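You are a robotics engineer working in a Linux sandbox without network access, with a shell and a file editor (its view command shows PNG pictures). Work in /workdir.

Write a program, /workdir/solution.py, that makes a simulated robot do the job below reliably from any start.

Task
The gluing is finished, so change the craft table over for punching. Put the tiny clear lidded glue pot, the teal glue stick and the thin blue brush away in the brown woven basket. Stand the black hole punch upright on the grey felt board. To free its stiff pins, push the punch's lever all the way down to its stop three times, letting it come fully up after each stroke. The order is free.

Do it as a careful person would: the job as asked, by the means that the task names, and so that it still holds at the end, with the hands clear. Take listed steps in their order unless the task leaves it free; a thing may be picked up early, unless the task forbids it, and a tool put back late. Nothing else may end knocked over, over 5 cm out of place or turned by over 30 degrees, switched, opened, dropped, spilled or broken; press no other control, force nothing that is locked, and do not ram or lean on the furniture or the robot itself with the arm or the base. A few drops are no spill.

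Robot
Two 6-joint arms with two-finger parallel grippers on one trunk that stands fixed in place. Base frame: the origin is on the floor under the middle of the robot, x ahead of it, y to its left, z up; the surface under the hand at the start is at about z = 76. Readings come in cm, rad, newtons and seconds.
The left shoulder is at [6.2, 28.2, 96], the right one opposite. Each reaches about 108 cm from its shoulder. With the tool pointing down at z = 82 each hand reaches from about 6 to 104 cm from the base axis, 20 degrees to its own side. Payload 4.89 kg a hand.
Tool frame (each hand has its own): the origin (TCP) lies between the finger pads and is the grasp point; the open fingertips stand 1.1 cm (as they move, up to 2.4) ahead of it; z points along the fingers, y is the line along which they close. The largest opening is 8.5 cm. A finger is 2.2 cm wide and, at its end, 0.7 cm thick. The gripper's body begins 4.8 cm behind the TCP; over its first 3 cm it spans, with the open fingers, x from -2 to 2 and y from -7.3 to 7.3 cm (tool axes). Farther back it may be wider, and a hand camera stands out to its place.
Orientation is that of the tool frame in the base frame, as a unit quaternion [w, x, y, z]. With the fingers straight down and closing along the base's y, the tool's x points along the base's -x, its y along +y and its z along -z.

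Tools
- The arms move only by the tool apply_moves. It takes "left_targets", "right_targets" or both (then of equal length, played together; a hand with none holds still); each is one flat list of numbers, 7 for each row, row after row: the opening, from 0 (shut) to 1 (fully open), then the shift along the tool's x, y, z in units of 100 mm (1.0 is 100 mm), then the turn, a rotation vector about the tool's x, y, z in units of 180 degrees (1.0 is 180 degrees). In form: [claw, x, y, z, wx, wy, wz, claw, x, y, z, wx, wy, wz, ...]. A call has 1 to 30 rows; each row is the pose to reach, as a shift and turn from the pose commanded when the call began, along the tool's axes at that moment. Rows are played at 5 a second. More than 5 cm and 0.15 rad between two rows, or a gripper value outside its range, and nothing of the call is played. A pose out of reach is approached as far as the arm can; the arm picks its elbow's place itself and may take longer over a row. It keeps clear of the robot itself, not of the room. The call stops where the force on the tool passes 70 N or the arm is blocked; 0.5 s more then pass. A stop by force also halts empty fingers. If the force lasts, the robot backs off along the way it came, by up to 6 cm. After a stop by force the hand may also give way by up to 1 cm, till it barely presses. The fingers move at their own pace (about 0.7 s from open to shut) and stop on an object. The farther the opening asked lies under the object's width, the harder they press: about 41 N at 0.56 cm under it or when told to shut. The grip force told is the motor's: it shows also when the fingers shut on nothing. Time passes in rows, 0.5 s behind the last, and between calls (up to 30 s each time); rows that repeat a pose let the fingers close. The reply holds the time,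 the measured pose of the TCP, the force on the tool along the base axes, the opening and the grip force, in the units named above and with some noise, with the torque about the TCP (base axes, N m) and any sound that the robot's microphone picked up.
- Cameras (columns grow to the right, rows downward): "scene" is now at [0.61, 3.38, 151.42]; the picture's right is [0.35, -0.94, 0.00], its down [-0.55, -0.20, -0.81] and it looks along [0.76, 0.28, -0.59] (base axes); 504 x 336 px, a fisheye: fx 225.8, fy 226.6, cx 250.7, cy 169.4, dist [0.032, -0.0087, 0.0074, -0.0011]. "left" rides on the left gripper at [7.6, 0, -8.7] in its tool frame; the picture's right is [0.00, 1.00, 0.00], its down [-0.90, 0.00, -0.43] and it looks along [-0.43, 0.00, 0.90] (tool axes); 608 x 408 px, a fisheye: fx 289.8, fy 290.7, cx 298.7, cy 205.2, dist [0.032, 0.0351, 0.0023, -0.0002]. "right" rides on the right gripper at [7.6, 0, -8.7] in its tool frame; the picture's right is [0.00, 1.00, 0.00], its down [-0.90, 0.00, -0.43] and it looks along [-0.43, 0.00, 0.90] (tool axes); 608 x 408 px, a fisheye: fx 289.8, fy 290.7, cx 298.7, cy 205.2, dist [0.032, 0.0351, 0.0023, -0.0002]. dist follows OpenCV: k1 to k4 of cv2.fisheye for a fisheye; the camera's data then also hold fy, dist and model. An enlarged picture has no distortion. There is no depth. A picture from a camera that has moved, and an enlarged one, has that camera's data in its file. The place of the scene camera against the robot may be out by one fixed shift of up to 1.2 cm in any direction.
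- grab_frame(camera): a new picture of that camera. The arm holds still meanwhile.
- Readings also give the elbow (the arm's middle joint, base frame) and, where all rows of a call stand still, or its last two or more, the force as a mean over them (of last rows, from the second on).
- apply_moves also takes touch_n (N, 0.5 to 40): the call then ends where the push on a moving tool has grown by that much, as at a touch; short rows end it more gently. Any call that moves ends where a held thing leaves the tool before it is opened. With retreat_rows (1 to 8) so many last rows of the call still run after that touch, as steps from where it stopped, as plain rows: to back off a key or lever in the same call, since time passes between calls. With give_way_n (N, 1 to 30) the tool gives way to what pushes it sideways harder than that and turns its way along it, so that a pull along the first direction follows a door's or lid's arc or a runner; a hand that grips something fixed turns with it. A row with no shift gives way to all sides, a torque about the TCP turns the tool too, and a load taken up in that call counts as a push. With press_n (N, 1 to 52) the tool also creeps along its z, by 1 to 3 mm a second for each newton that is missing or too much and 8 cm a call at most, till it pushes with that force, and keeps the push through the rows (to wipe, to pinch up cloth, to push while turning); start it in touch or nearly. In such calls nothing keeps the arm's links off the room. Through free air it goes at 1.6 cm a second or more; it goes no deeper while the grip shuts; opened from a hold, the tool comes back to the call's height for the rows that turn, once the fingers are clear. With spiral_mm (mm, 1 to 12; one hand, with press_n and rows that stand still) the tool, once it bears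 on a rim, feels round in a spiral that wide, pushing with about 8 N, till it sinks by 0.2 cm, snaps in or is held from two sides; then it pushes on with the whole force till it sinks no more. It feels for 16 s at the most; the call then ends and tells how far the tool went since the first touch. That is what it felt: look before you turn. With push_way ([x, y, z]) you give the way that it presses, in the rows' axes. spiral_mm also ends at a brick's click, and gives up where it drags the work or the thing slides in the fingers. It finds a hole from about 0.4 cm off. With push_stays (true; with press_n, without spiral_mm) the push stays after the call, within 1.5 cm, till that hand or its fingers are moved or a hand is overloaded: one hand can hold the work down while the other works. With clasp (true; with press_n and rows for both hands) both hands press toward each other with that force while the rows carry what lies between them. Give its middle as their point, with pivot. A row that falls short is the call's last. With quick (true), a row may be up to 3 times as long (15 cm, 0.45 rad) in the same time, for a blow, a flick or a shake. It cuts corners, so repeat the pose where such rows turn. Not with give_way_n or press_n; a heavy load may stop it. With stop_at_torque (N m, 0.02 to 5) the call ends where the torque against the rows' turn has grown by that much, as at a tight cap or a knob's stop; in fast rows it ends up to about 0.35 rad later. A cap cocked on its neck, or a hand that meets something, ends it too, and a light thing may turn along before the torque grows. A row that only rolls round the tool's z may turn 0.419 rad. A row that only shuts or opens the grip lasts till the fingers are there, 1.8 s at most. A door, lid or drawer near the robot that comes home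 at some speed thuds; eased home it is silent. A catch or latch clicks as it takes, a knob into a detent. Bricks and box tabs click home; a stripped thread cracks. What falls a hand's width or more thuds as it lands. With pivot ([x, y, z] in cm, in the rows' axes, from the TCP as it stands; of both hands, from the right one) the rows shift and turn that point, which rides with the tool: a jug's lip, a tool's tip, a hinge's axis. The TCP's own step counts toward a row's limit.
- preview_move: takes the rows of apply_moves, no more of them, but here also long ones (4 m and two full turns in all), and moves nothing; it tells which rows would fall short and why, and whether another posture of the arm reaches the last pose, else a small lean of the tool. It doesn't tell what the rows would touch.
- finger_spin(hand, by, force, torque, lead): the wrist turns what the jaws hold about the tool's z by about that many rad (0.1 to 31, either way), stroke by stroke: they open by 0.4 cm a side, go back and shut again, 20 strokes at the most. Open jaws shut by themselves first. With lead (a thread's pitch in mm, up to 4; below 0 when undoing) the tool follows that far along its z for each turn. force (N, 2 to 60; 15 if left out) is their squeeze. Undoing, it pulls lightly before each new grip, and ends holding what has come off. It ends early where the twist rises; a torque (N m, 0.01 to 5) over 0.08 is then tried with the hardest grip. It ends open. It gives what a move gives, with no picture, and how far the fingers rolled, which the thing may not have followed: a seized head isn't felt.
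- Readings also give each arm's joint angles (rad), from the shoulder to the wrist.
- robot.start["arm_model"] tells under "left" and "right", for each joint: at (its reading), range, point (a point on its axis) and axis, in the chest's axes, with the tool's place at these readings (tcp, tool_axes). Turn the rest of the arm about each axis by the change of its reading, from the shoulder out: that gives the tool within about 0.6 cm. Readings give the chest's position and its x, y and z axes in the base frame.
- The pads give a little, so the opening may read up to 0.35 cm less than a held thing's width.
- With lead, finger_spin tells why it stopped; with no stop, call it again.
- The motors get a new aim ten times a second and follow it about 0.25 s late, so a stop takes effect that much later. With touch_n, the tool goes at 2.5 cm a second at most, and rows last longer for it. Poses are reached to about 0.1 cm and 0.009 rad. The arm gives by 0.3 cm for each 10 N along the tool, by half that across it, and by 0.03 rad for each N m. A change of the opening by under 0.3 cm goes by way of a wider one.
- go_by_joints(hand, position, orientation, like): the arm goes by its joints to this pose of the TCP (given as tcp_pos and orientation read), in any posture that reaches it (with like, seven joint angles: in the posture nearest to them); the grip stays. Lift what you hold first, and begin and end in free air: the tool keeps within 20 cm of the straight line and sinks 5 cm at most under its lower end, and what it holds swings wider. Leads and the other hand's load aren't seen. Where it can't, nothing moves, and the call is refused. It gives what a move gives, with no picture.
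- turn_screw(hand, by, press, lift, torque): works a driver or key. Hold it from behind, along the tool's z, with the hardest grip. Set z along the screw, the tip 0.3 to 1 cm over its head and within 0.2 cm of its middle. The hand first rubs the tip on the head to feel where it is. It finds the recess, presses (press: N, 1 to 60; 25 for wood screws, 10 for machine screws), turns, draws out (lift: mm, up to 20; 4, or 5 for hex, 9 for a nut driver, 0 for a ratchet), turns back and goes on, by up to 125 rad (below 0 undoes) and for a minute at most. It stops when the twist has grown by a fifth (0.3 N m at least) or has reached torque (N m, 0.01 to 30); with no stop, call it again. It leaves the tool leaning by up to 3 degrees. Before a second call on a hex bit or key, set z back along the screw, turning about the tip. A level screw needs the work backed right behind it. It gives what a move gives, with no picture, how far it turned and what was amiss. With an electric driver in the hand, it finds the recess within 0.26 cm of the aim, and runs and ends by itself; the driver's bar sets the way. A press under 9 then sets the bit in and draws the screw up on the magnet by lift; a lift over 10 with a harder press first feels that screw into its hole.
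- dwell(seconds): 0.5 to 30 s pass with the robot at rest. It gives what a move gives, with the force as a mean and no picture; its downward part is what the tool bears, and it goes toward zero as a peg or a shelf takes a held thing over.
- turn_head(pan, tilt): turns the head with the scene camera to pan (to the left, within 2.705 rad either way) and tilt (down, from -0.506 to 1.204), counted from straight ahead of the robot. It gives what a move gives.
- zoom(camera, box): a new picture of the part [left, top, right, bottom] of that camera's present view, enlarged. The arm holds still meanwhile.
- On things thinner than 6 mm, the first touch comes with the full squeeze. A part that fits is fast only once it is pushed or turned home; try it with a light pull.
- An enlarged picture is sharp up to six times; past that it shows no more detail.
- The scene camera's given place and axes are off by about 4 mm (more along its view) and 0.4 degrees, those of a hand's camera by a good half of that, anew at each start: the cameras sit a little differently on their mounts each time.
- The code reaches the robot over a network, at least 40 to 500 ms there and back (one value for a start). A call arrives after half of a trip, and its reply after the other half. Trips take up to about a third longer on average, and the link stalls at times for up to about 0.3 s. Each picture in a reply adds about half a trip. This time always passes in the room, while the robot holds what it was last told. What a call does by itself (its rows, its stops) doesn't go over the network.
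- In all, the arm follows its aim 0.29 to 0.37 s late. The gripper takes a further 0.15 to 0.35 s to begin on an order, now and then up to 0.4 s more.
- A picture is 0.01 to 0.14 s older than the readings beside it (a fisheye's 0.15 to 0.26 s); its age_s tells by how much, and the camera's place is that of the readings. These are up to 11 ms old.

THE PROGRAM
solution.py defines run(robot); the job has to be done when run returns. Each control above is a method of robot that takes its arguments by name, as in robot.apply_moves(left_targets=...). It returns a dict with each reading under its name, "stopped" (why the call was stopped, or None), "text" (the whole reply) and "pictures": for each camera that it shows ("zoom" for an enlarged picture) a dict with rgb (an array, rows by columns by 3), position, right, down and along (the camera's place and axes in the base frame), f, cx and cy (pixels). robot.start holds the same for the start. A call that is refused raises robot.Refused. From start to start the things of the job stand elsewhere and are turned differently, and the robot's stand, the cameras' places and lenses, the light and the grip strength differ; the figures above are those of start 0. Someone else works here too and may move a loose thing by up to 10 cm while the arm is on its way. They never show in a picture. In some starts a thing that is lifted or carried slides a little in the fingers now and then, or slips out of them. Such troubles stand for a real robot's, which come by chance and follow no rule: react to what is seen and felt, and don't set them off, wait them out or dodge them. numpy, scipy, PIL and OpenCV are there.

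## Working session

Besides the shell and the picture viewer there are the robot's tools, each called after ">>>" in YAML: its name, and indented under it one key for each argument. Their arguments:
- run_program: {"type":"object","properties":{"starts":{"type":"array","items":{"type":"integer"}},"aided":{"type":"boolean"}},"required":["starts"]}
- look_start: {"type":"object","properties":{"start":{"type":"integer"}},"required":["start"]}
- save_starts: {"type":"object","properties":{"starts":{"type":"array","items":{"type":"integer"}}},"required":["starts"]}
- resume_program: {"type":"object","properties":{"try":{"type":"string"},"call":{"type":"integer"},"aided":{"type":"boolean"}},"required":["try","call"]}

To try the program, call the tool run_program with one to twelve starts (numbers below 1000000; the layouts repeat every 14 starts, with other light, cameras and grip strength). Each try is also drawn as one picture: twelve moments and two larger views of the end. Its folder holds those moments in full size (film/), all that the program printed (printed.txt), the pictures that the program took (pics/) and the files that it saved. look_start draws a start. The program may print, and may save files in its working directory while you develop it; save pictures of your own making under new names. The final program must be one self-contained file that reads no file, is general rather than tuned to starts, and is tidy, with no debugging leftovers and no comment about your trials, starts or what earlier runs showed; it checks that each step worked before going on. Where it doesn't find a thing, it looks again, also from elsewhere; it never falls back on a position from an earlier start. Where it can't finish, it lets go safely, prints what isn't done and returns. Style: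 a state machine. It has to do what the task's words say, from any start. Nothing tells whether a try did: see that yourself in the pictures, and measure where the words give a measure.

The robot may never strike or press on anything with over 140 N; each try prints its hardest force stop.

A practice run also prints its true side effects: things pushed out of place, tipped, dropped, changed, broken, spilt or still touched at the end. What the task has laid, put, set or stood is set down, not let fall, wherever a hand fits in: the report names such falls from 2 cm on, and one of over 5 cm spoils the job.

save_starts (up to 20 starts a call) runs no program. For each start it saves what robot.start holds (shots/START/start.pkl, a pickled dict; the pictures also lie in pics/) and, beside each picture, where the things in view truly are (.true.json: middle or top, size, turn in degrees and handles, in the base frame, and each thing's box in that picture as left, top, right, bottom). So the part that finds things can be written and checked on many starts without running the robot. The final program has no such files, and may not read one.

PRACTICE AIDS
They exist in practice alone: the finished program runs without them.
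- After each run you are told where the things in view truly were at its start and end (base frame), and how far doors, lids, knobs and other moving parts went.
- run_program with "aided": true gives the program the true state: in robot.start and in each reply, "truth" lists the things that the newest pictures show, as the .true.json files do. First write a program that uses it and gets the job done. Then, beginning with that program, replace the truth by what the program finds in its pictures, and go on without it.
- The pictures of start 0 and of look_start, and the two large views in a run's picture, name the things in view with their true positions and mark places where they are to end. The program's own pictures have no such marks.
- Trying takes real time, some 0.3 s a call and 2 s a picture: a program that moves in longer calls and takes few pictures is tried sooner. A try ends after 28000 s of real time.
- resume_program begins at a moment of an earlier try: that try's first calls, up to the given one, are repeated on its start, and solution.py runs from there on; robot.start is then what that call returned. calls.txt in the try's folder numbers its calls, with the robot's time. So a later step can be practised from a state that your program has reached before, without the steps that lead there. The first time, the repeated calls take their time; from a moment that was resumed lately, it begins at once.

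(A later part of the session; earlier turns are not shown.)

>>> run_program:
  starts: [1,2,3,4,5,6,7,8,9,10,11,12]
  aided: true

```text
start 1: the program ran to its end; ended at 278 s after 216 calls; force stops 0; side effects: none; picture: runs/009_start1/film.png
truly, at the start (base frame, cm): glue stick middle [64.4, 2.1, 80.8], turned -117.0 degrees; woven basket middle [44.4, 28.7, 83.3], turned 97.0 degrees; glue pot middle [84.1, 29.2, 77.2], turned -178.0 degrees; glue brush middle [78.4, 9.5, 76.6], turned 32.0 degrees; hole punch middle [38.8, -45.9, 77.9], turned 107.0 degrees; felt ironing board top [49.0, -4.0, 77.2], turned -90.0 degrees; hole punch lever middle [39.8, -45.6, 81.8], turned to -0.0 degrees (shut 0.0, open 16.0); basket handle middle [37.3, 27.6, 88.6], turned to 97.0 degrees (shut -97.0, open 97.0); felt ironing board middle [49.0, -4.0, 76.6], turned -90.0 degrees
truly, at the end (base frame, cm): glue stick middle [42.4, 28.7, 81.5], turned -117.0 degrees; woven basket middle [44.4, 28.7, 83.3], turned 97.0 degrees; glue pot middle [46.5, 28.7, 77.7], turned -178.0 degrees; glue brush middle [46.3, 29.9, 82.6], turned 60.0 degrees; hole punch middle [48.8, -3.8, 79.1], turned 63.0 degrees; hole punch lever middle [49.7, -4.3, 83.0], turned to -0.0 degrees (shut 0.0, open 16.0); felt ironing board middle [48.9, -3.9, 76.6], turned -90.0 degrees; paper towel middle [72.4, -9.7, 76.7], its own corners [[78.7, -2.6, 77.3], [65.4, -3.5, 76.2], [66.3, -16.8, 76.2], [78.9, -15.8, 79.2]], 98% lying open; basket handle middle [37.3, 27.6, 88.6], turned to 97.0 degrees (shut -97.0, open 97.0); glue pot lid middle [46.5, 28.7, 78.8], turned to -0.0 degrees (shut 0.0, open 150.0); phlox sprig middle [81.6, 6.6, 76.4], turned 180.0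 degrees; kraft card box middle [88.3, -11.7, 77.3], turned 171.0 degrees; mounting card middle [87.9, -11.7, 76.4], turned 172.0 degrees; envelope middle [90.4, -12.2, 78.8], turned 164.0 degrees; ruled pad middle [86.0, 12.2, 76.2], turned 180.0 degrees; embossed kraft card middle [90.5, -14.5, 78.9], turned 166.0 degrees
truly, parts that move: hole punch lever turns from 0 (shut) to 16 (open) degrees: -0 at the start, -0 to 16 on the way, -0 at the end; basket handle turns from -97 (shut) to 97 (open) degrees: 97 at the start, 97 to 97 on the way, 97 at the end; glue pot lid turns from 0 (shut) to 150 (open) degrees: -0 at the start, -0 to -0 on the way, -0 at the end
   [truth] 27.7 glue pot [84.1, 29.2, 77.2] -> [84.1, 29.2, 81.2] -178.0 2
   [truth] 32.6 glue pot [84.1, 29.2, 81.2] -> [51.2, 28.7, 94.6] -178.0 2
   [truth] 34.0 glue pot [51.2, 28.7, 94.6] -> [46.6, 28.7, 94.6] -178.0 2
   [truth] 40.3 glue pot [46.6, 28.7, 94.6] -> [46.5, 28.7, 84.8] -178.0 2
   [truth] 43.3 glue pot [46.5, 28.7, 84.8] -> [46.5, 28.7, 79.3] -178.0 2
   [truth] 46.0 glue pot [46.5, 28.7, 79.3] -> [46.5, 28.7, 77.7] -178.0 2
    in basket glue pot [2.1 0.  1.7] 0 [76.7, 78.8] planned [2.1 0.  1.7]
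   [truth] 71.6 glue stick [64.4, 2.1, 80.9] -> [64.4, 2.2, 84.8] -117.0 0
   [truth] 76.5 glue stick [64.4, 2.2, 84.8] -> [42.4, 28.7, 98.3] -117.0 0
   [truth] 83.7 glue stick [42.4, 28.7, 98.3] -> [42.4, 28.7, 88.5] -117.0 0
   [truth] 86.7 glue stick [42.4, 28.7, 88.5] -> [42.4, 28.7, 83.1] -117.0 0
   [truth] 89.4 glue stick [42.4, 28.7, 83.1] -> [42.4, 28.7, 81.6] -117.0 0
    in basket glue pot [2.1 0.  1.7] 0 [76.7, 78.8] planned [2.1 0.  1.7]
    in basket glue stick [-2.   0.   5.5] 0 [76.7, 86.4] planned [-2.1 -0.   5.5]
   [truth] 123.1 glue brush [78.4, 9.5, 76.6] -> [78.3, 9.5, 80.7] 32.0 29
   [truth] 128.1 glue brush [78.3, 9.5, 80.7] -> [52.2, 26.1, 98.9] 55.0 45
   [truth] 129.8 glue brush [52.2, 26.0, 98.9] -> [46.6, 30.0, 100.2] 60.0 52
   [truth] 136.1 glue brush [46.6, 30.0, 100.2] -> [46.5, 30.1, 90.3] 60.0 46
   [truth] 139.1 glue brush [46.5, 30.1, 90.2] -> [46.5, 30.1, 84.8] 60.0 46
   [truth] 141.8 glue brush [46.5, 30.1, 84.8] -> [46.6, 30.1, 83.5] 60.0 46
   [truth] 143.5 glue brush [46.6, 30.1, 83.5] -> [46.3, 29.9, 82.6] 60.0 39
    in basket glue pot [2.1 0.  1.7] 0 [76.7, 78.8] planned [2.1 0.  1.7]
    in basket glue stick [-2.   0.   5.5] 0 [76.7, 86.4] planned [-2.1 -0.   5.5]
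    in basket brush [1.9 1.2 6.6] 39 [76.6, 88.6] planned [2.2 1.4 7.6]
   [truth] 203.0 hole punch [38.7, -45.9, 77.9] -> [38.7, -46.1, 80.8] 107.0 1
   [truth] 207.9 hole punch [38.7, -46.1, 80.8] -> [47.9, -7.8, 80.8] 67.0 1
   [truth] 209.3 hole punch [47.9, -7.8, 80.8] -> [48.9, -3.9, 80.9] 63.0 1
   [truth] 213.2 hole punch [48.9, -3.9, 80.9] -> [48.9, -4.0, 79.2] 63.0 1
   stroke 0.01 2.15 22.8 30.74 0.01
   top 0.0
   stroke 0.01 2.14 20.99 30.36 0.01
   top -0.01
   stroke 0.01 2.13 21.4 30.48 0.01
   top 0.0
All done.

start 2: the program ran to its end; ended at 330 s after 211 calls; force stops 0; side effects: none; picture: runs/009_start2/film.png
truly, at the start (base frame, cm): glue stick middle [74.2, 10.0, 80.8], turned 42.0 degrees; woven basket middle [62.6, 30.9, 83.3], turned 47.0 degrees; glue pot middle [94.1, 24.2, 77.2], turned -178.0 degrees; glue brush middle [88.3, 4.5, 76.6], turned 32.0 degrees; hole punch middle [56.0, -51.6, 77.9], turned 80.0 degrees; felt ironing board top [59.0, -9.0, 77.2], turned -90.0 degrees; hole punch lever middle [57.0, -51.8, 81.8], turned to -0.0 degrees (shut 0.0, open 16.0); basket handle middle [57.2, 35.7, 88.6], turned to 97.0 degrees (shut -97.0, open 97.0)
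truly, at the end (base frame, cm): glue stick middle [60.5, 30.9, 81.5], turned 42.0 degrees; woven basket middle [62.6, 30.9, 83.3], turned 47.0 degrees; glue pot middle [64.7, 30.9, 77.7], turned -178.0 degrees; glue brush middle [64.3, 32.1, 82.6], turned 61.0 degrees; hole punch middle [59.0, -9.0, 79.1], turned 81.0 degrees; felt ironing board top [58.9, -9.0, 77.2], turned -90.0 degrees; hole punch lever middle [60.0, -9.1, 83.0], turned to -0.0 degrees (shut 0.0, open 16.0); felt ironing board middle [58.9, -9.0, 76.6], turned -90.0 degrees; paper towel middle [82.4, -14.7, 76.7], its own corners [[88.7, -7.6, 77.3], [75.4, -8.5, 76.2], [76.3, -21.8, 76.2], [88.9, -20.8, 79.2]], 98% lying open; basket handle middle [57.2, 35.7, 88.6], turned to 97.0 degrees (shut -97.0, open 97.0); phlox sprig middle [91.6, 1.6, 76.4], turned 180.0 degrees; kraft card box middle [98.3, -16.7, 77.3], turned 171.0 degrees; mounting card middle [97.9, -16.7, 76.4], turned 172.0 degrees; envelope middle [100.4, -17.2, 78.8], turned 164.0 degrees; ruled pad middle [96.0, 7.2, 76.2], turned 180.0 degrees; embossed kraft card middle [100.5, -19.5, 78.9], turned 166.0 degrees
truly, parts that move: hole punch lever turns from 0 (shut) to 16 (open) degrees: -0 at the start, -0 to 16 on the way, -0 at the end; basket handle turns from -97 (shut) to 97 (open) degrees: 97 at the start, 97 to 97 on the way, 97 at the end; glue pot lid turns from 0 (shut) to 150 (open) degrees: -0 at the start, -0 to -0 on the way, -0 at the end
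   [truth] 35.0 glue pot [94.1, 24.1, 77.2] -> [94.1, 24.1, 81.1] -178.0 2
   [truth] 40.3 glue pot [94.1, 24.1, 81.1] -> [64.8, 30.8, 94.3] -178.0 2
   [truth] 47.9 glue pot [64.8, 30.8, 94.3] -> [64.7, 30.9, 84.6] -178.0 2
   [truth] 51.4 glue pot [64.7, 30.9, 84.6] -> [64.7, 30.9, 79.3] -178.0 2
   [truth] 54.6 glue pot [64.7, 30.9, 79.3] -> [64.7, 30.9, 77.8] -178.0 2
    in basket glue pot [2.1 0.  1.7] 0 [76.7, 78.8] planned [2.1 0.  1.8]
   [truth] 85.1 glue stick [74.2, 10.0, 80.9] -> [74.3, 10.0, 85.0] 42.0 0
   [truth] 89.8 glue stick [74.3, 10.0, 84.9] -> [60.5, 30.9, 98.5] 42.0 0
   [truth] 97.5 glue stick [60.5, 30.8, 98.5] -> [60.4, 30.9, 88.6] 42.0 0
   [truth] 101.0 glue stick [60.4, 30.9, 88.6] -> [60.6, 30.9, 83.3] 42.0 0
   [truth] 104.4 glue stick [60.6, 30.9, 83.3] -> [60.5, 30.9, 81.6] 42.0 0
    in basket glue pot [2.1 0.  1.7] 0 [76.7, 78.8] planned [2.1 0.  1.8]
    in basket glue stick [-2.1  0.   5.5] 0 [76.7, 86.4] planned [-2.1  0.   5.4]
   [truth] 146.3 glue brush [88.3, 4.5, 76.7] -> [88.4, 4.5, 80.7] 32.0 3
   [truth] 151.7 glue brush [88.4, 4.5, 80.7] -> [66.1, 30.4, 99.7] 58.0 42
   [truth] 153.4 glue brush [66.1, 30.3, 99.7] -> [64.8, 32.1, 100.3] 60.0 45
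   [truth] 161.1 glue brush [64.8, 32.1, 100.2] -> [64.8, 32.2, 90.4] 60.0 45
   [truth] 164.6 glue brush [64.8, 32.2, 90.4] -> [64.8, 32.2, 85.1] 60.0 45
   [truth] 167.9 glue brush [64.8, 32.2, 85.1] -> [64.8, 32.2, 83.5] 60.0 44
   [truth] 170.3 glue brush [64.8, 32.2, 83.5] -> [64.3, 32.1, 82.6] 61.0 39
    in basket glue pot [2.1 0.  1.7] 0 [76.7, 78.8] planned [2.1 0.  1.8]
    in basket glue stick [-2.1  0.   5.5] 0 [76.7, 86.4] planned [-2.1  0.   5.4]
    in basket brush [1.7 1.2 6.6] 39 [76.6, 88.6] planned [2.2 1.4 7.4]
   [truth] 236.4 hole punch [56.0, -51.6, 77.9] -> [56.0, -51.8, 80.8] 80.0 0
   [truth] 241.7 hole punch [56.0, -51.7, 80.8] -> [58.8, -12.9, 80.8] 80.0 1
   [truth] 243.6 hole punch [58.9, -12.9, 80.8] -> [59.1, -9.2, 80.9] 80.0 1
   [truth] 249.0 hole punch [59.0, -9.2, 80.9] -> [59.1, -9.1, 79.2] 80.0 1
   stroke -0.02 2.11 18.0 26.2 0.01
   top 0.04
   stroke -0.02 2.15 18.71 28.4 0.02
   top 0.01
   stroke -0.02 2.11 21.39 28.37 0.01
   top 0.03
All done.

start 3: the program ran to its end; ended at 448 s after 276 calls; force stops 0; side effects: none; picture: runs/009_start3/film.png
truly, at the start (base frame, cm): glue stick middle [64.0, -0.8, 80.8], turned -175.0 degrees; woven basket middle [55.2, 27.5, 83.3], turned -4.0 degrees; glue pot middle [84.1, 24.2, 77.2], turned -178.0 degrees; glue brush middle [78.3, 4.5, 76.6], turned 32.0 degrees; hole punch middle [49.4, -59.9, 77.9], turned 157.0 degrees; felt ironing board top [49.0, -9.0, 77.2], turned -90.0 degrees; hole punch lever middle [49.8, -59.0, 81.8], turned to -0.0 degrees (shut 0.0, open 16.0); basket handle middle [55.5, 34.7, 88.6], turned to 97.0 degrees (shut -97.0, open 97.0)
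truly, at the end (base frame, cm): glue stick middle [53.2, 27.5, 81.5], turned -175.0 degrees; woven basket middle [55.2, 27.5, 83.3], turned -4.0 degrees; glue brush middle [56.9, 28.8, 82.6], turned 63.0 degrees; hole punch middle [49.4, -60.1, 77.9], turned 157.0 degrees; felt ironing board top [49.0, -9.0, 77.2], turned -90.0 degrees; hole punch lever middle [49.8, -59.1, 81.8], turned to -0.0 degrees (shut 0.0, open 16.0); basket handle middle [55.5, 34.7, 88.6], turned to 97.0 degrees (shut -97.0, open 97.0); ruled pad middle [81.0, -61.5, 76.3], turned -179.0 degrees; paper plate middle [81.1, -44.4, 76.7], turned 180.0 degrees; hydrangea card middle [85.3, -56.2, 76.7], turned -177.0 degrees; flower stalk middle [84.2, -68.1, 76.8], turned 180.0 degrees
truly, parts that move: hole punch lever turns from 0 (shut) to 16 (open) degrees: -0 at the start, -0 to 16 on the way, -0 at the end; basket handle turns from -97 (shut) to 97 (open) degrees: 97 at the start, 97 to 97 on the way, 97 at the end; glue pot lid turns from 0 (shut) to 150 (open) degrees: -0 at the start, -0 to -0 on the way, -0 at the end
2.1 0.  1.7] 0 [76.7, 78.8] planned [2.1 0.  1.7]
   [truth] 83.1 glue stick [64.0, -0.8, 80.9] -> [64.1, -0.9, 84.8] -175.0 0
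   [truth] 88.3 glue stick [64.1, -0.9, 84.8] -> [53.2, 27.4, 98.4] -175.0 0
   [truth] 95.8 glue stick [53.2, 27.4, 98.4] -> [53.2, 27.5, 88.6] -175.0 0
   [truth] 99.2 glue stick [53.2, 27.5, 88.6] -> [53.2, 27.6, 83.2] -175.0 0
   [truth] 102.5 glue stick [53.2, 27.6, 83.2] -> [53.2, 27.5, 81.6] -175.0 0
    in basket glue pot [2.1 0.  1.7] 0 [76.7, 78.8] planned [2.1 0.  1.7]
    in basket glue stick [-2.   0.   5.5] 0 [76.7, 86.4] planned [-2.1  0.   5.4]
   [truth] 142.6 glue brush [78.4, 4.5, 76.7] -> [78.3, 4.5, 80.6] 32.0 2
   [truth] 147.9 glue brush [78.3, 4.5, 80.6] -> [57.4, 29.0, 100.3] 60.0 45
   [truth] 156.6 glue brush [57.5, 28.9, 100.3] -> [57.4, 28.9, 90.5] 60.0 46
   [truth] 160.0 glue brush [57.4, 28.9, 90.5] -> [57.4, 28.9, 85.0] 60.0 46
   [truth] 163.3 glue brush [57.4, 28.9, 85.0] -> [57.4, 28.9, 83.4] 60.0 45
   [truth] 165.2 glue brush [57.4, 28.9, 83.4] -> [56.9, 28.8, 82.6] 63.0 39
    in basket glue pot [2.1 0.  1.7] 0 [76.7, 78.8] planned [2.1 0.  1.7]
    in basket glue stick [-2.   0.   5.5] 0 [76.7, 86.4] planned [-2.1  0.   5.4]
    in basket brush [1.7 1.3 6.6] 39 [76.6, 88.7] planned [2.2 1.4 7.3]
hole punch: the right hand would fall short: row 4, 5, 6, 7, 8 (row 4: the arm would meet the robot's body; short by 0.4 cm and 0.0 rad; no clear posture reaches the last pose from here; it does with the tool turned by [0.244, -0.105, 0.0] rad about the base axes)
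hole punch: the right hand would fall short: row 5, 6, 7, 8 (row 5: the arm would meet the robot's body; short by 1.2 cm and 0.0 rad; no clear posture reaches the last pose from here; it does with the tool turned by [0.244, -0.105, 0.0] rad about the base axes)
hole punch: the right hand would fall short: row 5, 6, 7, 8 (row 5: the arm would meet the robot's body; short by 1.2 cm and 0.0 rad; no clear posture reaches the last pose from here; it does with the tool turned by [0.244, -0.105, 0.0] rad about the base axes)
hole punch: the right hand would fall short: row 5, 6, 7, 8 (row 5: the arm would meet the robot's body; short by 1.2 cm and 0.0 rad; no clear posture reaches the last pose from here; it does with the tool turned by [0.244, -0.105, 0.0] rad about the base axes)
   stroke -0.05 2.07 26.63 34.72 0.01
   top 0.03
   stroke -0.05 2.07 25.13 34.2 0.01
   top 0.03
   stroke -0.05 2.09 24.1 33.92 0.01
   top 0.06
Not done: hole punch

start 4: the program ran to its end; ended at 333 s after 210 calls; force stops 0; side effects: none; picture: runs/009_start4/film.png
truly, at the start (base frame, cm): glue stick middle [68.1, 0.0, 80.8], turned 143.0 degrees; woven basket middle [63.2, 32.8, 83.3], turned 1.0 degrees; glue pot middle [89.1, 29.2, 77.2], turned -178.0 degrees; glue brush middle [83.4, 9.5, 76.6], turned 32.0 degrees; hole punch middle [49.7, -51.4, 77.9], turned 69.0 degrees; felt ironing board top [54.0, -4.0, 77.2], turned -90.0 degrees; hole punch lever middle [50.6, -51.8, 81.8], turned to -0.0 degrees (shut 0.0, open 16.0); basket handle middle [62.8, 40.0, 88.6], turned to 97.0 degrees (shut -97.0, open 97.0)
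truly, at the end (base frame, cm): glue stick middle [61.1, 32.8, 81.5], turned 144.0 degrees; woven basket middle [63.2, 32.8, 83.3], turned 1.0 degrees; glue pot middle [65.4, 32.8, 77.7], turned -178.0 degrees; glue brush middle [65.0, 33.9, 82.6], turned 60.0 degrees; hole punch middle [53.5, -3.3, 79.1], turned 55.0 degrees; hole punch lever middle [54.3, -3.9, 83.0], turned to -0.0 degrees (shut 0.0, open 16.0); felt ironing board middle [54.0, -3.9, 76.6], turned -90.0 degrees; paper towel middle [77.4, -9.7, 76.7], its own corners [[83.7, -2.6, 77.3], [70.4, -3.5, 76.2], [71.3, -16.8, 76.2], [83.9, -15.8, 79.2]], 98% lying open; basket handle middle [62.8, 40.0, 88.6], turned to 97.0 degrees (shut -97.0, open 97.0); phlox sprig middle [86.6, 6.6, 76.4], turned 180.0 degrees; kraft card box middle [93.3, -11.7, 77.3], turned 171.0 degrees; mounting card middle [92.9, -11.7, 76.4], turned 172.0 degrees; envelope middle [95.4, -12.2, 78.8], turned 164.0 degrees; embossed kraft card middle [95.5, -14.5, 78.9], turned 166.0 degrees; ruled pad middle [91.0, 12.2, 76.2], turned 180.0 degrees
truly, parts that move: hole punch lever turns from 0 (shut) to 16 (open) degrees: -0 at the start, -0 to 16 on the way, -0 at the end; basket handle turns from -97 (shut) to 97 (open) degrees: 97 at the start, 97 to 97 on the way, 97 at the end; glue pot lid turns from 0 (shut) to 150 (open) degrees: -0 at the start, -0 to -0 on the way, -0 at the end
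   [truth] 35.2 glue pot [89.1, 29.2, 77.2] -> [89.1, 29.2, 81.2] -178.0 2
   [truth] 40.0 glue pot [89.1, 29.2, 81.2] -> [65.6, 32.9, 94.7] -178.0 2
   [truth] 48.0 glue pot [65.6, 32.8, 94.6] -> [65.4, 32.8, 84.7] -178.0 2
   [truth] 51.5 glue pot [65.4, 32.8, 84.7] -> [65.4, 32.9, 79.4] -178.0 2
   [truth] 54.8 glue pot [65.4, 32.9, 79.4] -> [65.4, 32.9, 77.8] -178.0 2
    in basket glue pot [2.2 0.  1.7] 0 [76.7, 78.8] planned [2.1 0.  1.7]
   [truth] 86.8 glue stick [68.1, 0.0, 80.9] -> [68.1, 0.0, 84.9] 143.0 1
   [truth] 92.2 glue stick [68.1, 0.0, 84.9] -> [61.1, 32.8, 98.3] 144.0 0
   [truth] 101.4 glue stick [61.1, 32.8, 98.3] -> [61.1, 32.8, 88.6] 144.0 0
   [truth] 105.0 glue stick [61.1, 32.8, 88.6] -> [61.1, 32.8, 83.1] 144.0 0
   [truth] 108.3 glue stick [61.1, 32.8, 83.1] -> [61.1, 32.8, 81.6] 144.0 0
    in basket glue pot [2.2 0.  1.7] 0 [76.7, 78.8] planned [2.1 0.  1.7]
    in basket glue stick [-2.1  0.   5.5] 0 [76.7, 86.4] planned [-2.1  0.   5.5]
   [truth] 150.1 glue brush [83.3, 9.5, 76.7] -> [83.4, 9.4, 80.6] 32.0 2
   [truth] 155.6 glue brush [83.4, 9.4, 80.6] -> [65.2, 34.3, 100.3] 60.0 45
   [truth] 164.6 glue brush [65.2, 34.2, 100.3] -> [65.4, 34.2, 90.5] 60.0 45
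   [truth] 168.2 glue brush [65.4, 34.2, 90.5] -> [65.4, 34.1, 85.0] 60.0 45
   [truth] 171.5 glue brush [65.4, 34.1, 85.0] -> [65.3, 34.0, 83.4] 60.0 44
   [truth] 173.5 glue brush [65.3, 34.0, 83.4] -> [65.0, 33.9, 82.6] 60.0 39
    in basket glue pot [2.2 0.  1.7] 0 [76.7, 78.8] planned [2.1 0.  1.7]
    in basket glue stick [-2.1  0.   5.5] 0 [76.7, 86.4] planned [-2.1  0.   5.5]
    in basket brush [1.8 1.1 6.6] 39 [76.6, 88.6] planned [2.2 1.4 7.3]
   [truth] 239.8 hole punch [49.7, -51.4, 77.9] -> [49.8, -51.3, 80.7] 69.0 1
   [truth] 245.2 hole punch [49.8, -51.4, 80.7] -> [53.3, -11.8, 80.8] 57.0 1
   [truth] 247.6 hole punch [53.3, -11.8, 80.8] -> [54.1, -4.0, 80.6] 54.0 1
   [truth] 252.9 hole punch [54.0, -4.1, 80.6] -> [53.5, -3.6, 79.2] 55.0 1
   stroke -0.02 2.13 23.3 30.89 0.01
   top 0.04
   stroke -0.02 2.1 22.77 30.3 0.01
   top 0.03
   stroke -0.02 2.11 23.34 32.56 0.01
   top 0.03
All done.

start 5: the program ran to its end; ended at 269 s after 184 calls; force stops 0; side effects: none; picture: runs/009_start5/film.png
truly, at the start (base frame, cm): glue stick middle [67.3, 13.6, 80.8], turned -70.0 degrees; woven basket middle [52.8, 40.6, 83.3], turned 140.0 degrees; glue pot middle [89.1, 34.2, 77.2], turned -178.0 degrees; glue brush middle [83.4, 14.5, 76.6], turned 32.0 degrees; hole punch middle [47.1, -46.0, 77.9], turned -145.0 degrees; felt ironing board top [54.0, 1.0, 77.2], turned -90.0 degrees; hole punch lever middle [46.5, -45.2, 81.8], turned to -0.0 degrees (shut 0.0, open 16.0); basket handle middle [48.3, 34.9, 88.6], turned to 97.0 degrees (shut -97.0, open 97.0)
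truly, at the end (base frame, cm): glue stick middle [50.7, 40.6, 81.5], turned -70.0 degrees; woven basket middle [52.8, 40.6, 83.3], turned 140.0 degrees; glue brush middle [54.0, 42.4, 82.6], turned 80.0 degrees; hole punch middle [47.1, -46.0, 77.9], turned -145.0 degrees; felt ironing board top [54.0, 1.0, 77.2], turned -90.0 degrees; hole punch lever middle [46.5, -45.2, 81.8], turned to -0.0 degrees (shut 0.0, open 16.0); basket handle middle [48.3, 34.9, 88.6], turned to 97.0 degrees (shut -97.0, open 97.0); felt ironing board middle [54.0, 1.0, 76.6], turned -90.0 degrees
truly, parts that move: hole punch lever turns from 0 (shut) to 16 (open) degrees: -0 at the start, -0 to -0 on the way, -0 at the end; basket handle turns from -97 (shut) to 97 (open) degrees: 97 at the start, 97 to 97 on the way, 97 at the end; glue pot lid turns from 0 (shut) to 150 (open) degrees: -0 at the start, -0 to -0 on the way, -0 at the end
ole punch: the right hand would fall short: row 2, 3 (row 2: the arm would meet the robot's body; short by 1.4 cm and 0.0 rad; another posture of the arm reaches the last pose)
hole punch: the right hand would fall short: row 2, 3 (row 2: the arm would meet the robot's body; short by 2.6 cm and 0.0 rad; another posture of the arm reaches the last pose)
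lever strokes: the right hand would fall short: row 1, 2, 3 (row 1: the arm would meet the robot's body; short by 1.8 cm and 0.0 rad; no clear posture reaches the last pose from here; it does with the tool turned by [0.209, 0.157, 0.0] rad about the base axes)
lever strokes: the right hand would fall short: row 2, 3 (row 2: joint 4 at its end (1 is at the shoulder); short by 0.8 cm and 0.0 rad; no clear posture reaches the last pose from here; it does with the tool turned by [0.209, 0.157, 0.0] rad about the base axes)
lever strokes: the right hand would fall short: row 2, 3 (row 2: joint 4 at its end (1 is at the shoulder); short by 0.8 cm and 0.0 rad; no clear posture reaches the last pose from here; it does with the tool turned by [0.209, 0.157, 0.0] rad about the base axes)
lever strokes: the right hand would fall short: row 2, 3 (row 2: joint 4 at its end (1 is at the shoulder); short by 0.8 cm and 0.0 rad; no clear posture reaches the last pose from here; it does with the tool turned by [0.209, 0.157, 0.0] rad about the base axes)
lever strokes: the right hand would fall short: row 2, 3 (row 2: joint 4 at its end (1 is at the shoulder); short by 0.8 cm and 0.0 rad; no clear posture reaches the last pose from here; it does with the tool turned by [0.209, 0.157, 0.0] rad about the base axes)
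lever strokes: the right hand would fall short: row 2, 3 (row 2: joint 4 at its end (1 is at the shoulder); short by 0.8 cm and 0.0 rad; no clear posture reaches the last pose from here; it does with the tool turned by [0.209, 0.157, 0.0] rad about the base axes)
lever strokes: the right hand would fall short: row 2, 3 (row 2: joint 4 at its end (1 is at the shoulder); short by 0.8 cm and 0.0 rad; no clear posture reaches the last pose from here; it does with the tool turned by [0.209, 0.157, 0.0] rad about the base axes)
lever strokes: the right hand would fall short: row 2, 3 (row 2: joint 4 at its end (1 is at the shoulder); short by 0.8 cm and 0.0 rad; no clear posture reaches the last pose from here; it does with the tool turned by [0.209, 0.157, 0.0] rad about the base axes)
Not done: hole punch, lever strokes

start 6: the program ran to its end; ended at 269 s after 206 calls; force stops 0; side effects: none; picture: runs/009_start6/film.png
truly, at the start (base frame, cm): glue stick middle [47.2, 15.5, 80.8], turned -114.0 degrees; woven basket middle [57.0, 30.0, 83.3], turned 180.0 degrees; glue pot middle [89.1, 29.2, 77.2], turned -178.0 degrees; glue brush middle [83.4, 9.5, 76.6], turned 32.0 degrees; hole punch middle [59.2, -41.5, 77.9], turned 131.0 degrees; felt ironing board top [54.0, -4.0, 77.2], turned -90.0 degrees; hole punch lever middle [60.0, -40.8, 81.8], turned to -0.0 degrees (shut 0.0, open 16.0); basket handle middle [57.2, 22.8, 88.6], turned to 97.0 degrees (shut -97.0, open 97.0)
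truly, at the end (base frame, cm): glue stick middle [54.8, 29.9, 81.5], turned -159.0 degrees; woven basket middle [57.0, 30.0, 83.3], turned 180.0 degrees; glue brush middle [58.8, 31.2, 82.6], turned 60.0 degrees; hole punch middle [53.3, -3.0, 79.1], turned 55.0 degrees; hole punch lever middle [54.2, -3.6, 83.0], turned to -0.0 degrees (shut 0.0, open 16.0); felt ironing board middle [53.9, -3.9, 76.6], turned -90.0 degrees; basket handle middle [57.2, 22.8, 88.6], turned to 97.0 degrees (shut -97.0, open 97.0); paper towel middle [77.4, -9.7, 76.7], its own corners [[83.7, -2.6, 77.3], [70.4, -3.5, 76.2], [71.3, -16.8, 76.2], [83.9, -15.8, 79.2]], 98% lying open; phlox sprig middle [86.6, 6.6, 76.4], turned 180.0 degrees; kraft card box middle [93.3, -11.7, 77.3], turned 171.0 degrees; mounting card middle [92.9, -11.7, 76.4], turned 172.0 degrees; ruled pad middle [91.0, 12.2, 76.2], turned 180.0 degrees; envelope middle [95.4, -12.2, 78.8], turned 164.0 degrees; embossed kraft card middle [95.5, -14.5, 78.9], turned 166.0 degrees
truly, parts that move: hole punch lever turns from 0 (shut) to 16 (open) degrees: -0 at the start, -0 to 16 on the way, -0 at the end; basket handle turns from -97 (shut) to 97 (open) degrees: 97 at the start, 97 to 97 on the way, 97 at the end; glue pot lid turns from 0 (shut) to 150 (open) degrees: -0 at the start, -0 to 0.2 on the way, -0 at the end
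   [truth] 28.1 glue pot [89.1, 29.2, 77.2] -> [89.1, 29.1, 81.4] -155.0 3
   [truth] 33.0 glue pot [89.1, 29.1, 81.4] -> [59.1, 29.8, 94.7] -155.0 3
   [truth] 39.3 glue pot [59.1, 29.8, 94.7] -> [59.2, 30.0, 84.8] -155.0 3
   [truth] 42.4 glue pot [59.2, 30.0, 84.8] -> [59.2, 30.0, 79.4] -155.0 3
   [truth] 45.2 glue pot [59.2, 30.0, 79.4] -> [59.2, 30.0, 77.8] -155.0 3
    in basket glue pot [ 2.2 -0.1  1.7] 0 [76.7, 78.8] planned [2.1 0.  1.7]
   [truth] 71.1 glue stick [47.2, 15.5, 80.9] -> [47.1, 15.5, 84.8] -114.0 1
   [truth] 74.8 glue stick [47.1, 15.5, 84.8] -> [54.7, 30.2, 98.4] -159.0 1
   [truth] 81.1 glue stick [54.7, 30.2, 98.3] -> [54.7, 30.0, 88.4] -159.0 1
   [truth] 84.2 glue stick [54.7, 30.0, 88.4] -> [54.8, 29.9, 83.1] -159.0 1
   [truth] 86.9 glue stick [54.8, 29.9, 83.1] -> [54.8, 30.0, 81.6] -159.0 1
    in basket glue pot [ 2.2 -0.1  1.7] 0 [76.7, 78.8] planned [2.1 0.  1.7]
    in basket glue stick [-2.2 -0.1  5.5] 0 [76.7, 86.4] planned [-2.1  0.   5.5]
   [truth] 121.8 glue brush [83.4, 9.5, 76.6] -> [83.4, 9.5, 80.7] 32.0 29
   [truth] 126.7 glue brush [83.4, 9.5, 80.7] -> [60.8, 29.8, 99.8] 58.0 43
   [truth] 127.9 glue brush [60.8, 29.8, 99.8] -> [59.1, 31.3, 100.4] 60.0 46
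   [truth] 134.2 glue brush [59.1, 31.3, 100.4] -> [59.3, 31.5, 90.3] 60.0 46
   [truth] 137.3 glue brush [59.3, 31.4, 90.3] -> [59.2, 31.4, 84.9] 60.0 46
   [truth] 140.1 glue brush [59.2, 31.4, 84.9] -> [59.2, 31.5, 83.5] 60.0 46
   [truth] 141.8 glue brush [59.2, 31.5, 83.5] -> [58.8, 31.2, 82.6] 60.0 39
    in basket glue pot [ 2.2 -0.1  1.7] 0 [76.7, 78.8] planned [2.1 0.  1.7]
    in basket glue stick [-2.2 -0.1  5.5] 0 [76.7, 86.4] planned [-2.1  0.   5.5]
    in basket brush [1.8 1.2 6.6] 39 [76.6, 88.7] planned [2.2 1.4 7.6]
   [truth] 193.3 hole punch [59.2, -41.6, 77.9] -> [59.2, -41.5, 80.8] 131.0 0
   [truth] 198.1 hole punch [59.2, -41.5, 80.8] -> [53.4, -3.3, 80.5] 55.0 1
   [truth] 202.1 hole punch [53.4, -3.2, 80.5] -> [53.4, -3.2, 79.1] 55.0 0
   stroke -0.05 2.09 23.52 30.09 0.01
   top 0.03
   stroke -0.05 2.08 23.41 32.18 0.01
   top 0.03
   stroke -0.05 2.08 22.57 31.08 0.01
   top 0.04
All done.

start 7: the program ran to its end; ended at 342 s after 263 calls; force stops 0; side effects: none; picture: runs/009_start7/film.png
truly, at the start (base frame, cm): glue stick middle [73.8, 26.1, 80.8], turned -177.0 degrees; woven basket middle [56.0, 33.0, 83.3], turned -18.0 degrees; glue pot middle [89.1, 29.2, 77.2], turned -178.0 degrees; glue brush middle [83.4, 9.5, 76.6], turned 32.0 degrees; hole punch middle [46.1, -28.2, 77.9], turned -158.0 degrees; felt ironing board top [54.0, -4.0, 77.2], turned -90.0 degrees; hole punch lever middle [45.7, -27.3, 81.8], turned to -0.0 degrees (shut 0.0, open 16.0); basket handle middle [58.1, 39.9, 88.6], turned to 97.0 degrees (shut -97.0, open 97.0)
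truly, at the end (base frame, cm): glue stick middle [54.0, 33.0, 81.5], turned -177.0 degrees; woven basket middle [56.0, 33.0, 83.3], turned -18.0 degrees; glue brush middle [58.0, 34.1, 82.6], turned 60.0 degrees; hole punch middle [46.1, -28.2, 77.9], turned -157.0 degrees; felt ironing board top [54.0, -4.0, 77.2], turned -90.0 degrees; hole punch lever middle [45.7, -27.2, 81.8], turned to -0.0 degrees (shut 0.0, open 16.0); basket handle middle [58.1, 39.9, 88.6], turned to 97.0 degrees (shut -97.0, open 97.0); felt ironing board middle [54.0, -4.0, 76.6], turned -90.0 degrees; paper towel middle [77.4, -9.7, 76.7], its own corners [[83.7, -2.6, 77.3], [70.4, -3.5, 76.2], [71.3, -16.8, 76.2], [83.9, -15.8, 79.2]], 98% lying open
truly, parts that move: hole punch lever turns from 0 (shut) to 16 (open) degrees: -0 at the start, -0 to 16 on the way, -0 at the end; basket handle turns from -97 (shut) to 97 (open) degrees: 97 at the start, 97 to 97 on the way, 97 at the end; glue pot lid turns from 0 (shut) to 150 (open) degrees: -0 at the start, -0 to -0 on the way, -0 at the end
 84.8] -177.0 0
   [truth] 71.0 glue stick [73.9, 26.1, 84.8] -> [54.0, 33.0, 98.5] -177.0 0
   [truth] 77.1 glue stick [54.0, 33.0, 98.5] -> [54.0, 33.0, 88.7] -177.0 0
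   [truth] 80.2 glue stick [54.0, 33.0, 88.7] -> [54.1, 33.1, 83.1] -177.0 0
   [truth] 83.0 glue stick [54.1, 33.1, 83.1] -> [54.0, 33.0, 81.5] -177.0 0
    in basket glue pot [2.2 0.  1.7] 0 [76.7, 78.8] planned [2.1 0.  1.9]
    in basket glue stick [-2.   0.   5.5] 0 [76.7, 86.4] planned [-2.1  0.   5.5]
   [truth] 117.8 glue brush [83.4, 9.5, 76.6] -> [83.3, 9.4, 80.6] 32.0 30
   [truth] 122.5 glue brush [83.3, 9.4, 80.6] -> [61.5, 31.1, 99.2] 56.0 48
   [truth] 123.9 glue brush [61.5, 31.1, 99.2] -> [58.2, 34.6, 100.4] 60.0 53
   [truth] 129.9 glue brush [58.2, 34.6, 100.4] -> [58.2, 34.4, 90.5] 60.0 52
   [truth] 132.8 glue brush [58.2, 34.4, 90.5] -> [58.2, 34.4, 85.1] 60.0 52
   [truth] 136.0 glue brush [58.2, 34.4, 85.1] -> [58.0, 34.2, 83.3] 60.0 43
   [truth] 137.7 glue brush [58.0, 34.2, 83.3] -> [58.0, 34.1, 82.6] 60.0 38
    in basket glue pot [2.2 0.  1.7] 0 [76.7, 78.8] planned [2.1 0.  1.9]
    in basket glue stick [-2.   0.   5.5] 0 [76.7, 86.4] planned [-2.1  0.   5.5]
    in basket brush [2.  1.1 6.6] 38 [76.6, 88.6] planned [2.2 1.4 7.1]
hole punch: the right hand would fall short: row 3, 4, 5, 6, 7, 8, 9 (row 3: the arm would meet the robot's body; short by 0.3 cm and 0.0 rad; no clear posture reaches the last pose from here; it does with the tool turned by [-0.192, -0.035, -0.175] rad about the base axes)
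hole punch: the right hand would fall short: row 4, 5, 6, 7, 8, 9 (row 4: the arm would meet the robot's body; short by 1.0 cm and 0.0 rad; no clear posture reaches the last pose from here; it does with the tool turned by [-0.192, -0.035, -0.175] rad about the base axes)
hole punch: the right hand would fall short: row 4, 5, 6, 7, 8, 9 (row 4: the arm would meet the robot's body; short by 1.1 cm and 0.0 rad; no clear posture reaches the last pose from here; it does with the tool turned by [-0.192, -0.035, -0.175] rad about the base axes)
hole punch: the right hand would fall short: row 4, 5, 6, 7, 8, 9 (row 4: the arm would meet the robot's body; short by 1.1 cm and 0.0 rad; no clear posture reaches the last pose from here; it does with the tool turned by [-0.192, -0.035, -0.175] rad about the base axes)
   stroke 0.0 2.13 27.4 35.21 0.01
   top 0.0
   stroke 0.0 2.15 25.46 33.99 0.01
   top -0.01
   stroke 0.0 2.14 24.89 34.43 0.01
   top 0.0
Not done: hole punch

start 8: the program ran to its end; ended at 373 s after 221 calls; force stops 0; side effects: none; picture: runs/009_start8/film.png
truly, at the start (base frame, cm): glue stick middle [70.9, 2.6, 80.8], turned -54.0 degrees; woven basket middle [54.3, 21.0, 83.3], turned 85.0 degrees; glue pot middle [89.1, 24.2, 77.2], turned -178.0 degrees; glue brush middle [83.3, 4.5, 76.6], turned 32.0 degrees; hole punch middle [55.9, -51.7, 77.9], turned -108.0 degrees; felt ironing board top [54.0, -9.0, 77.2], turned -90.0 degrees; hole punch lever middle [54.9, -51.4, 81.8], turned to -0.0 degrees (shut 0.0, open 16.0); basket handle middle [47.1, 21.5, 88.6], turned to 97.0 degrees (shut -97.0, open 97.0); felt ironing board middle [54.0, -9.0, 76.6], turned -90.0 degrees
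truly, at the end (base frame, cm): glue stick middle [52.2, 21.0, 81.5], turned -54.0 degrees; woven basket middle [54.3, 21.0, 83.3], turned 85.0 degrees; glue pot middle [56.5, 20.9, 77.7], turned -178.0 degrees; glue brush middle [55.6, 22.6, 82.5], turned 67.0 degrees; hole punch middle [51.7, -8.9, 79.1], turned -85.0 degrees; hole punch lever middle [50.6, -9.0, 83.0], turned to -0.0 degrees (shut 0.0, open 16.0); felt ironing board middle [54.2, -9.0, 76.6], turned -90.0 degrees; basket handle middle [47.1, 21.5, 88.6], turned to 97.0 degrees (shut -97.0, open 97.0); paper towel middle [77.4, -14.7, 76.7], its own corners [[83.7, -7.6, 77.3], [70.4, -8.5, 76.2], [71.3, -21.8, 76.2], [83.9, -20.8, 79.2]], 98% lying open; phlox sprig middle [86.6, 1.6, 76.4], turned 180.0 degrees
truly, parts that move: hole punch lever turns from 0 (shut) to 16 (open) degrees: -0 at the start, -0 to 16 on the way, -0 at the end; basket handle turns from -97 (shut) to 97 (open) degrees: 97 at the start, 97 to 97 on the way, 97 at the end; glue pot lid turns from 0 (shut) to 150 (open) degrees: -0 at the start, -0 to -0 on the way, -0 at the end
 [54.1, -9.0, 79.2] -93.0 1
hole punch: the right hand would fall short: row 3, 4, 5, 6, 7, 8, 9 (row 3: the arm would meet the robot's body; short by 0.6 cm and 0.0 rad; no clear posture reaches the last pose from here; it does with the tool turned by [0.087, 0.244, -0.017] rad about the base axes)
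hole punch: the right hand would fall short: row 3, 4, 5, 6, 7, 8, 9 (row 3: the arm would meet the robot's body; short by 0.6 cm and 0.0 rad; no clear posture reaches the last pose from here; it does with the tool turned by [0.087, 0.244, -0.017] rad about the base axes)
hole punch: the right hand would fall short: row 3, 4, 5, 6, 7, 8, 9 (row 3: the arm would meet the robot's body; short by 0.6 cm and 0.0 rad; no clear posture reaches the last pose from here; it does with the tool turned by [0.087, 0.244, -0.017] rad about the base axes)
hole punch: the right hand would fall short: row 3, 4, 5, 6, 7, 8, 9 (row 3: the arm would meet the robot's body; short by 0.6 cm and 0.0 rad; no clear posture reaches the last pose from here; it does with the tool turned by [0.087, 0.244, -0.017] rad about the base axes)
hole punch: the right hand would fall short: row 3, 4, 5, 6, 7, 8, 9 (row 3: the arm would meet the robot's body; short by 0.6 cm and 0.0 rad; no clear posture reaches the last pose from here; it does with the tool turned by [0.087, 0.244, -0.017] rad about the base axes)
hole punch: the right hand would fall short: row 3, 4, 5, 6, 7, 8, 9 (row 3: the arm would meet the robot's body; short by 0.6 cm and 0.0 rad; no clear posture reaches the last pose from here; it does with the tool turned by [0.087, 0.244, -0.017] rad about the base axes)
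hole punch: the right hand would fall short: row 3, 4, 5, 6, 7, 8, 9 (row 3: the arm would meet the robot's body; short by 0.6 cm and 0.0 rad; no clear posture reaches the last pose from here; it does with the tool turned by [0.087, 0.244, -0.017] rad about the base axes)
hole punch: the right hand would fall short: row 3, 4, 5, 6, 7, 8, 9 (row 3: the arm would meet the robot's body; short by 0.6 cm and 0.0 rad; no clear posture reaches the last pose from here; it does with the tool turned by [0.087, 0.244, -0.017] rad about the base axes)
   [truth] 299.1 hole punch [54.0, -9.0, 79.1] -> [51.2, -9.0, 79.1] -85.0 0
lever strokes: the punch has been moved
   stroke -0.04 2.12 23.42 31.88 0.02
   top 0.04
   stroke -0.04 2.12 24.83 33.41 0.01
   top 0.02
   stroke -0.04 2.13 25.34 33.59 0.01
   top 0.03
Not done: hole punch

start 9: the program ran to its end; ended at 334 s after 233 calls; force stops 0; side effects: none; picture: runs/009_start9/film.png
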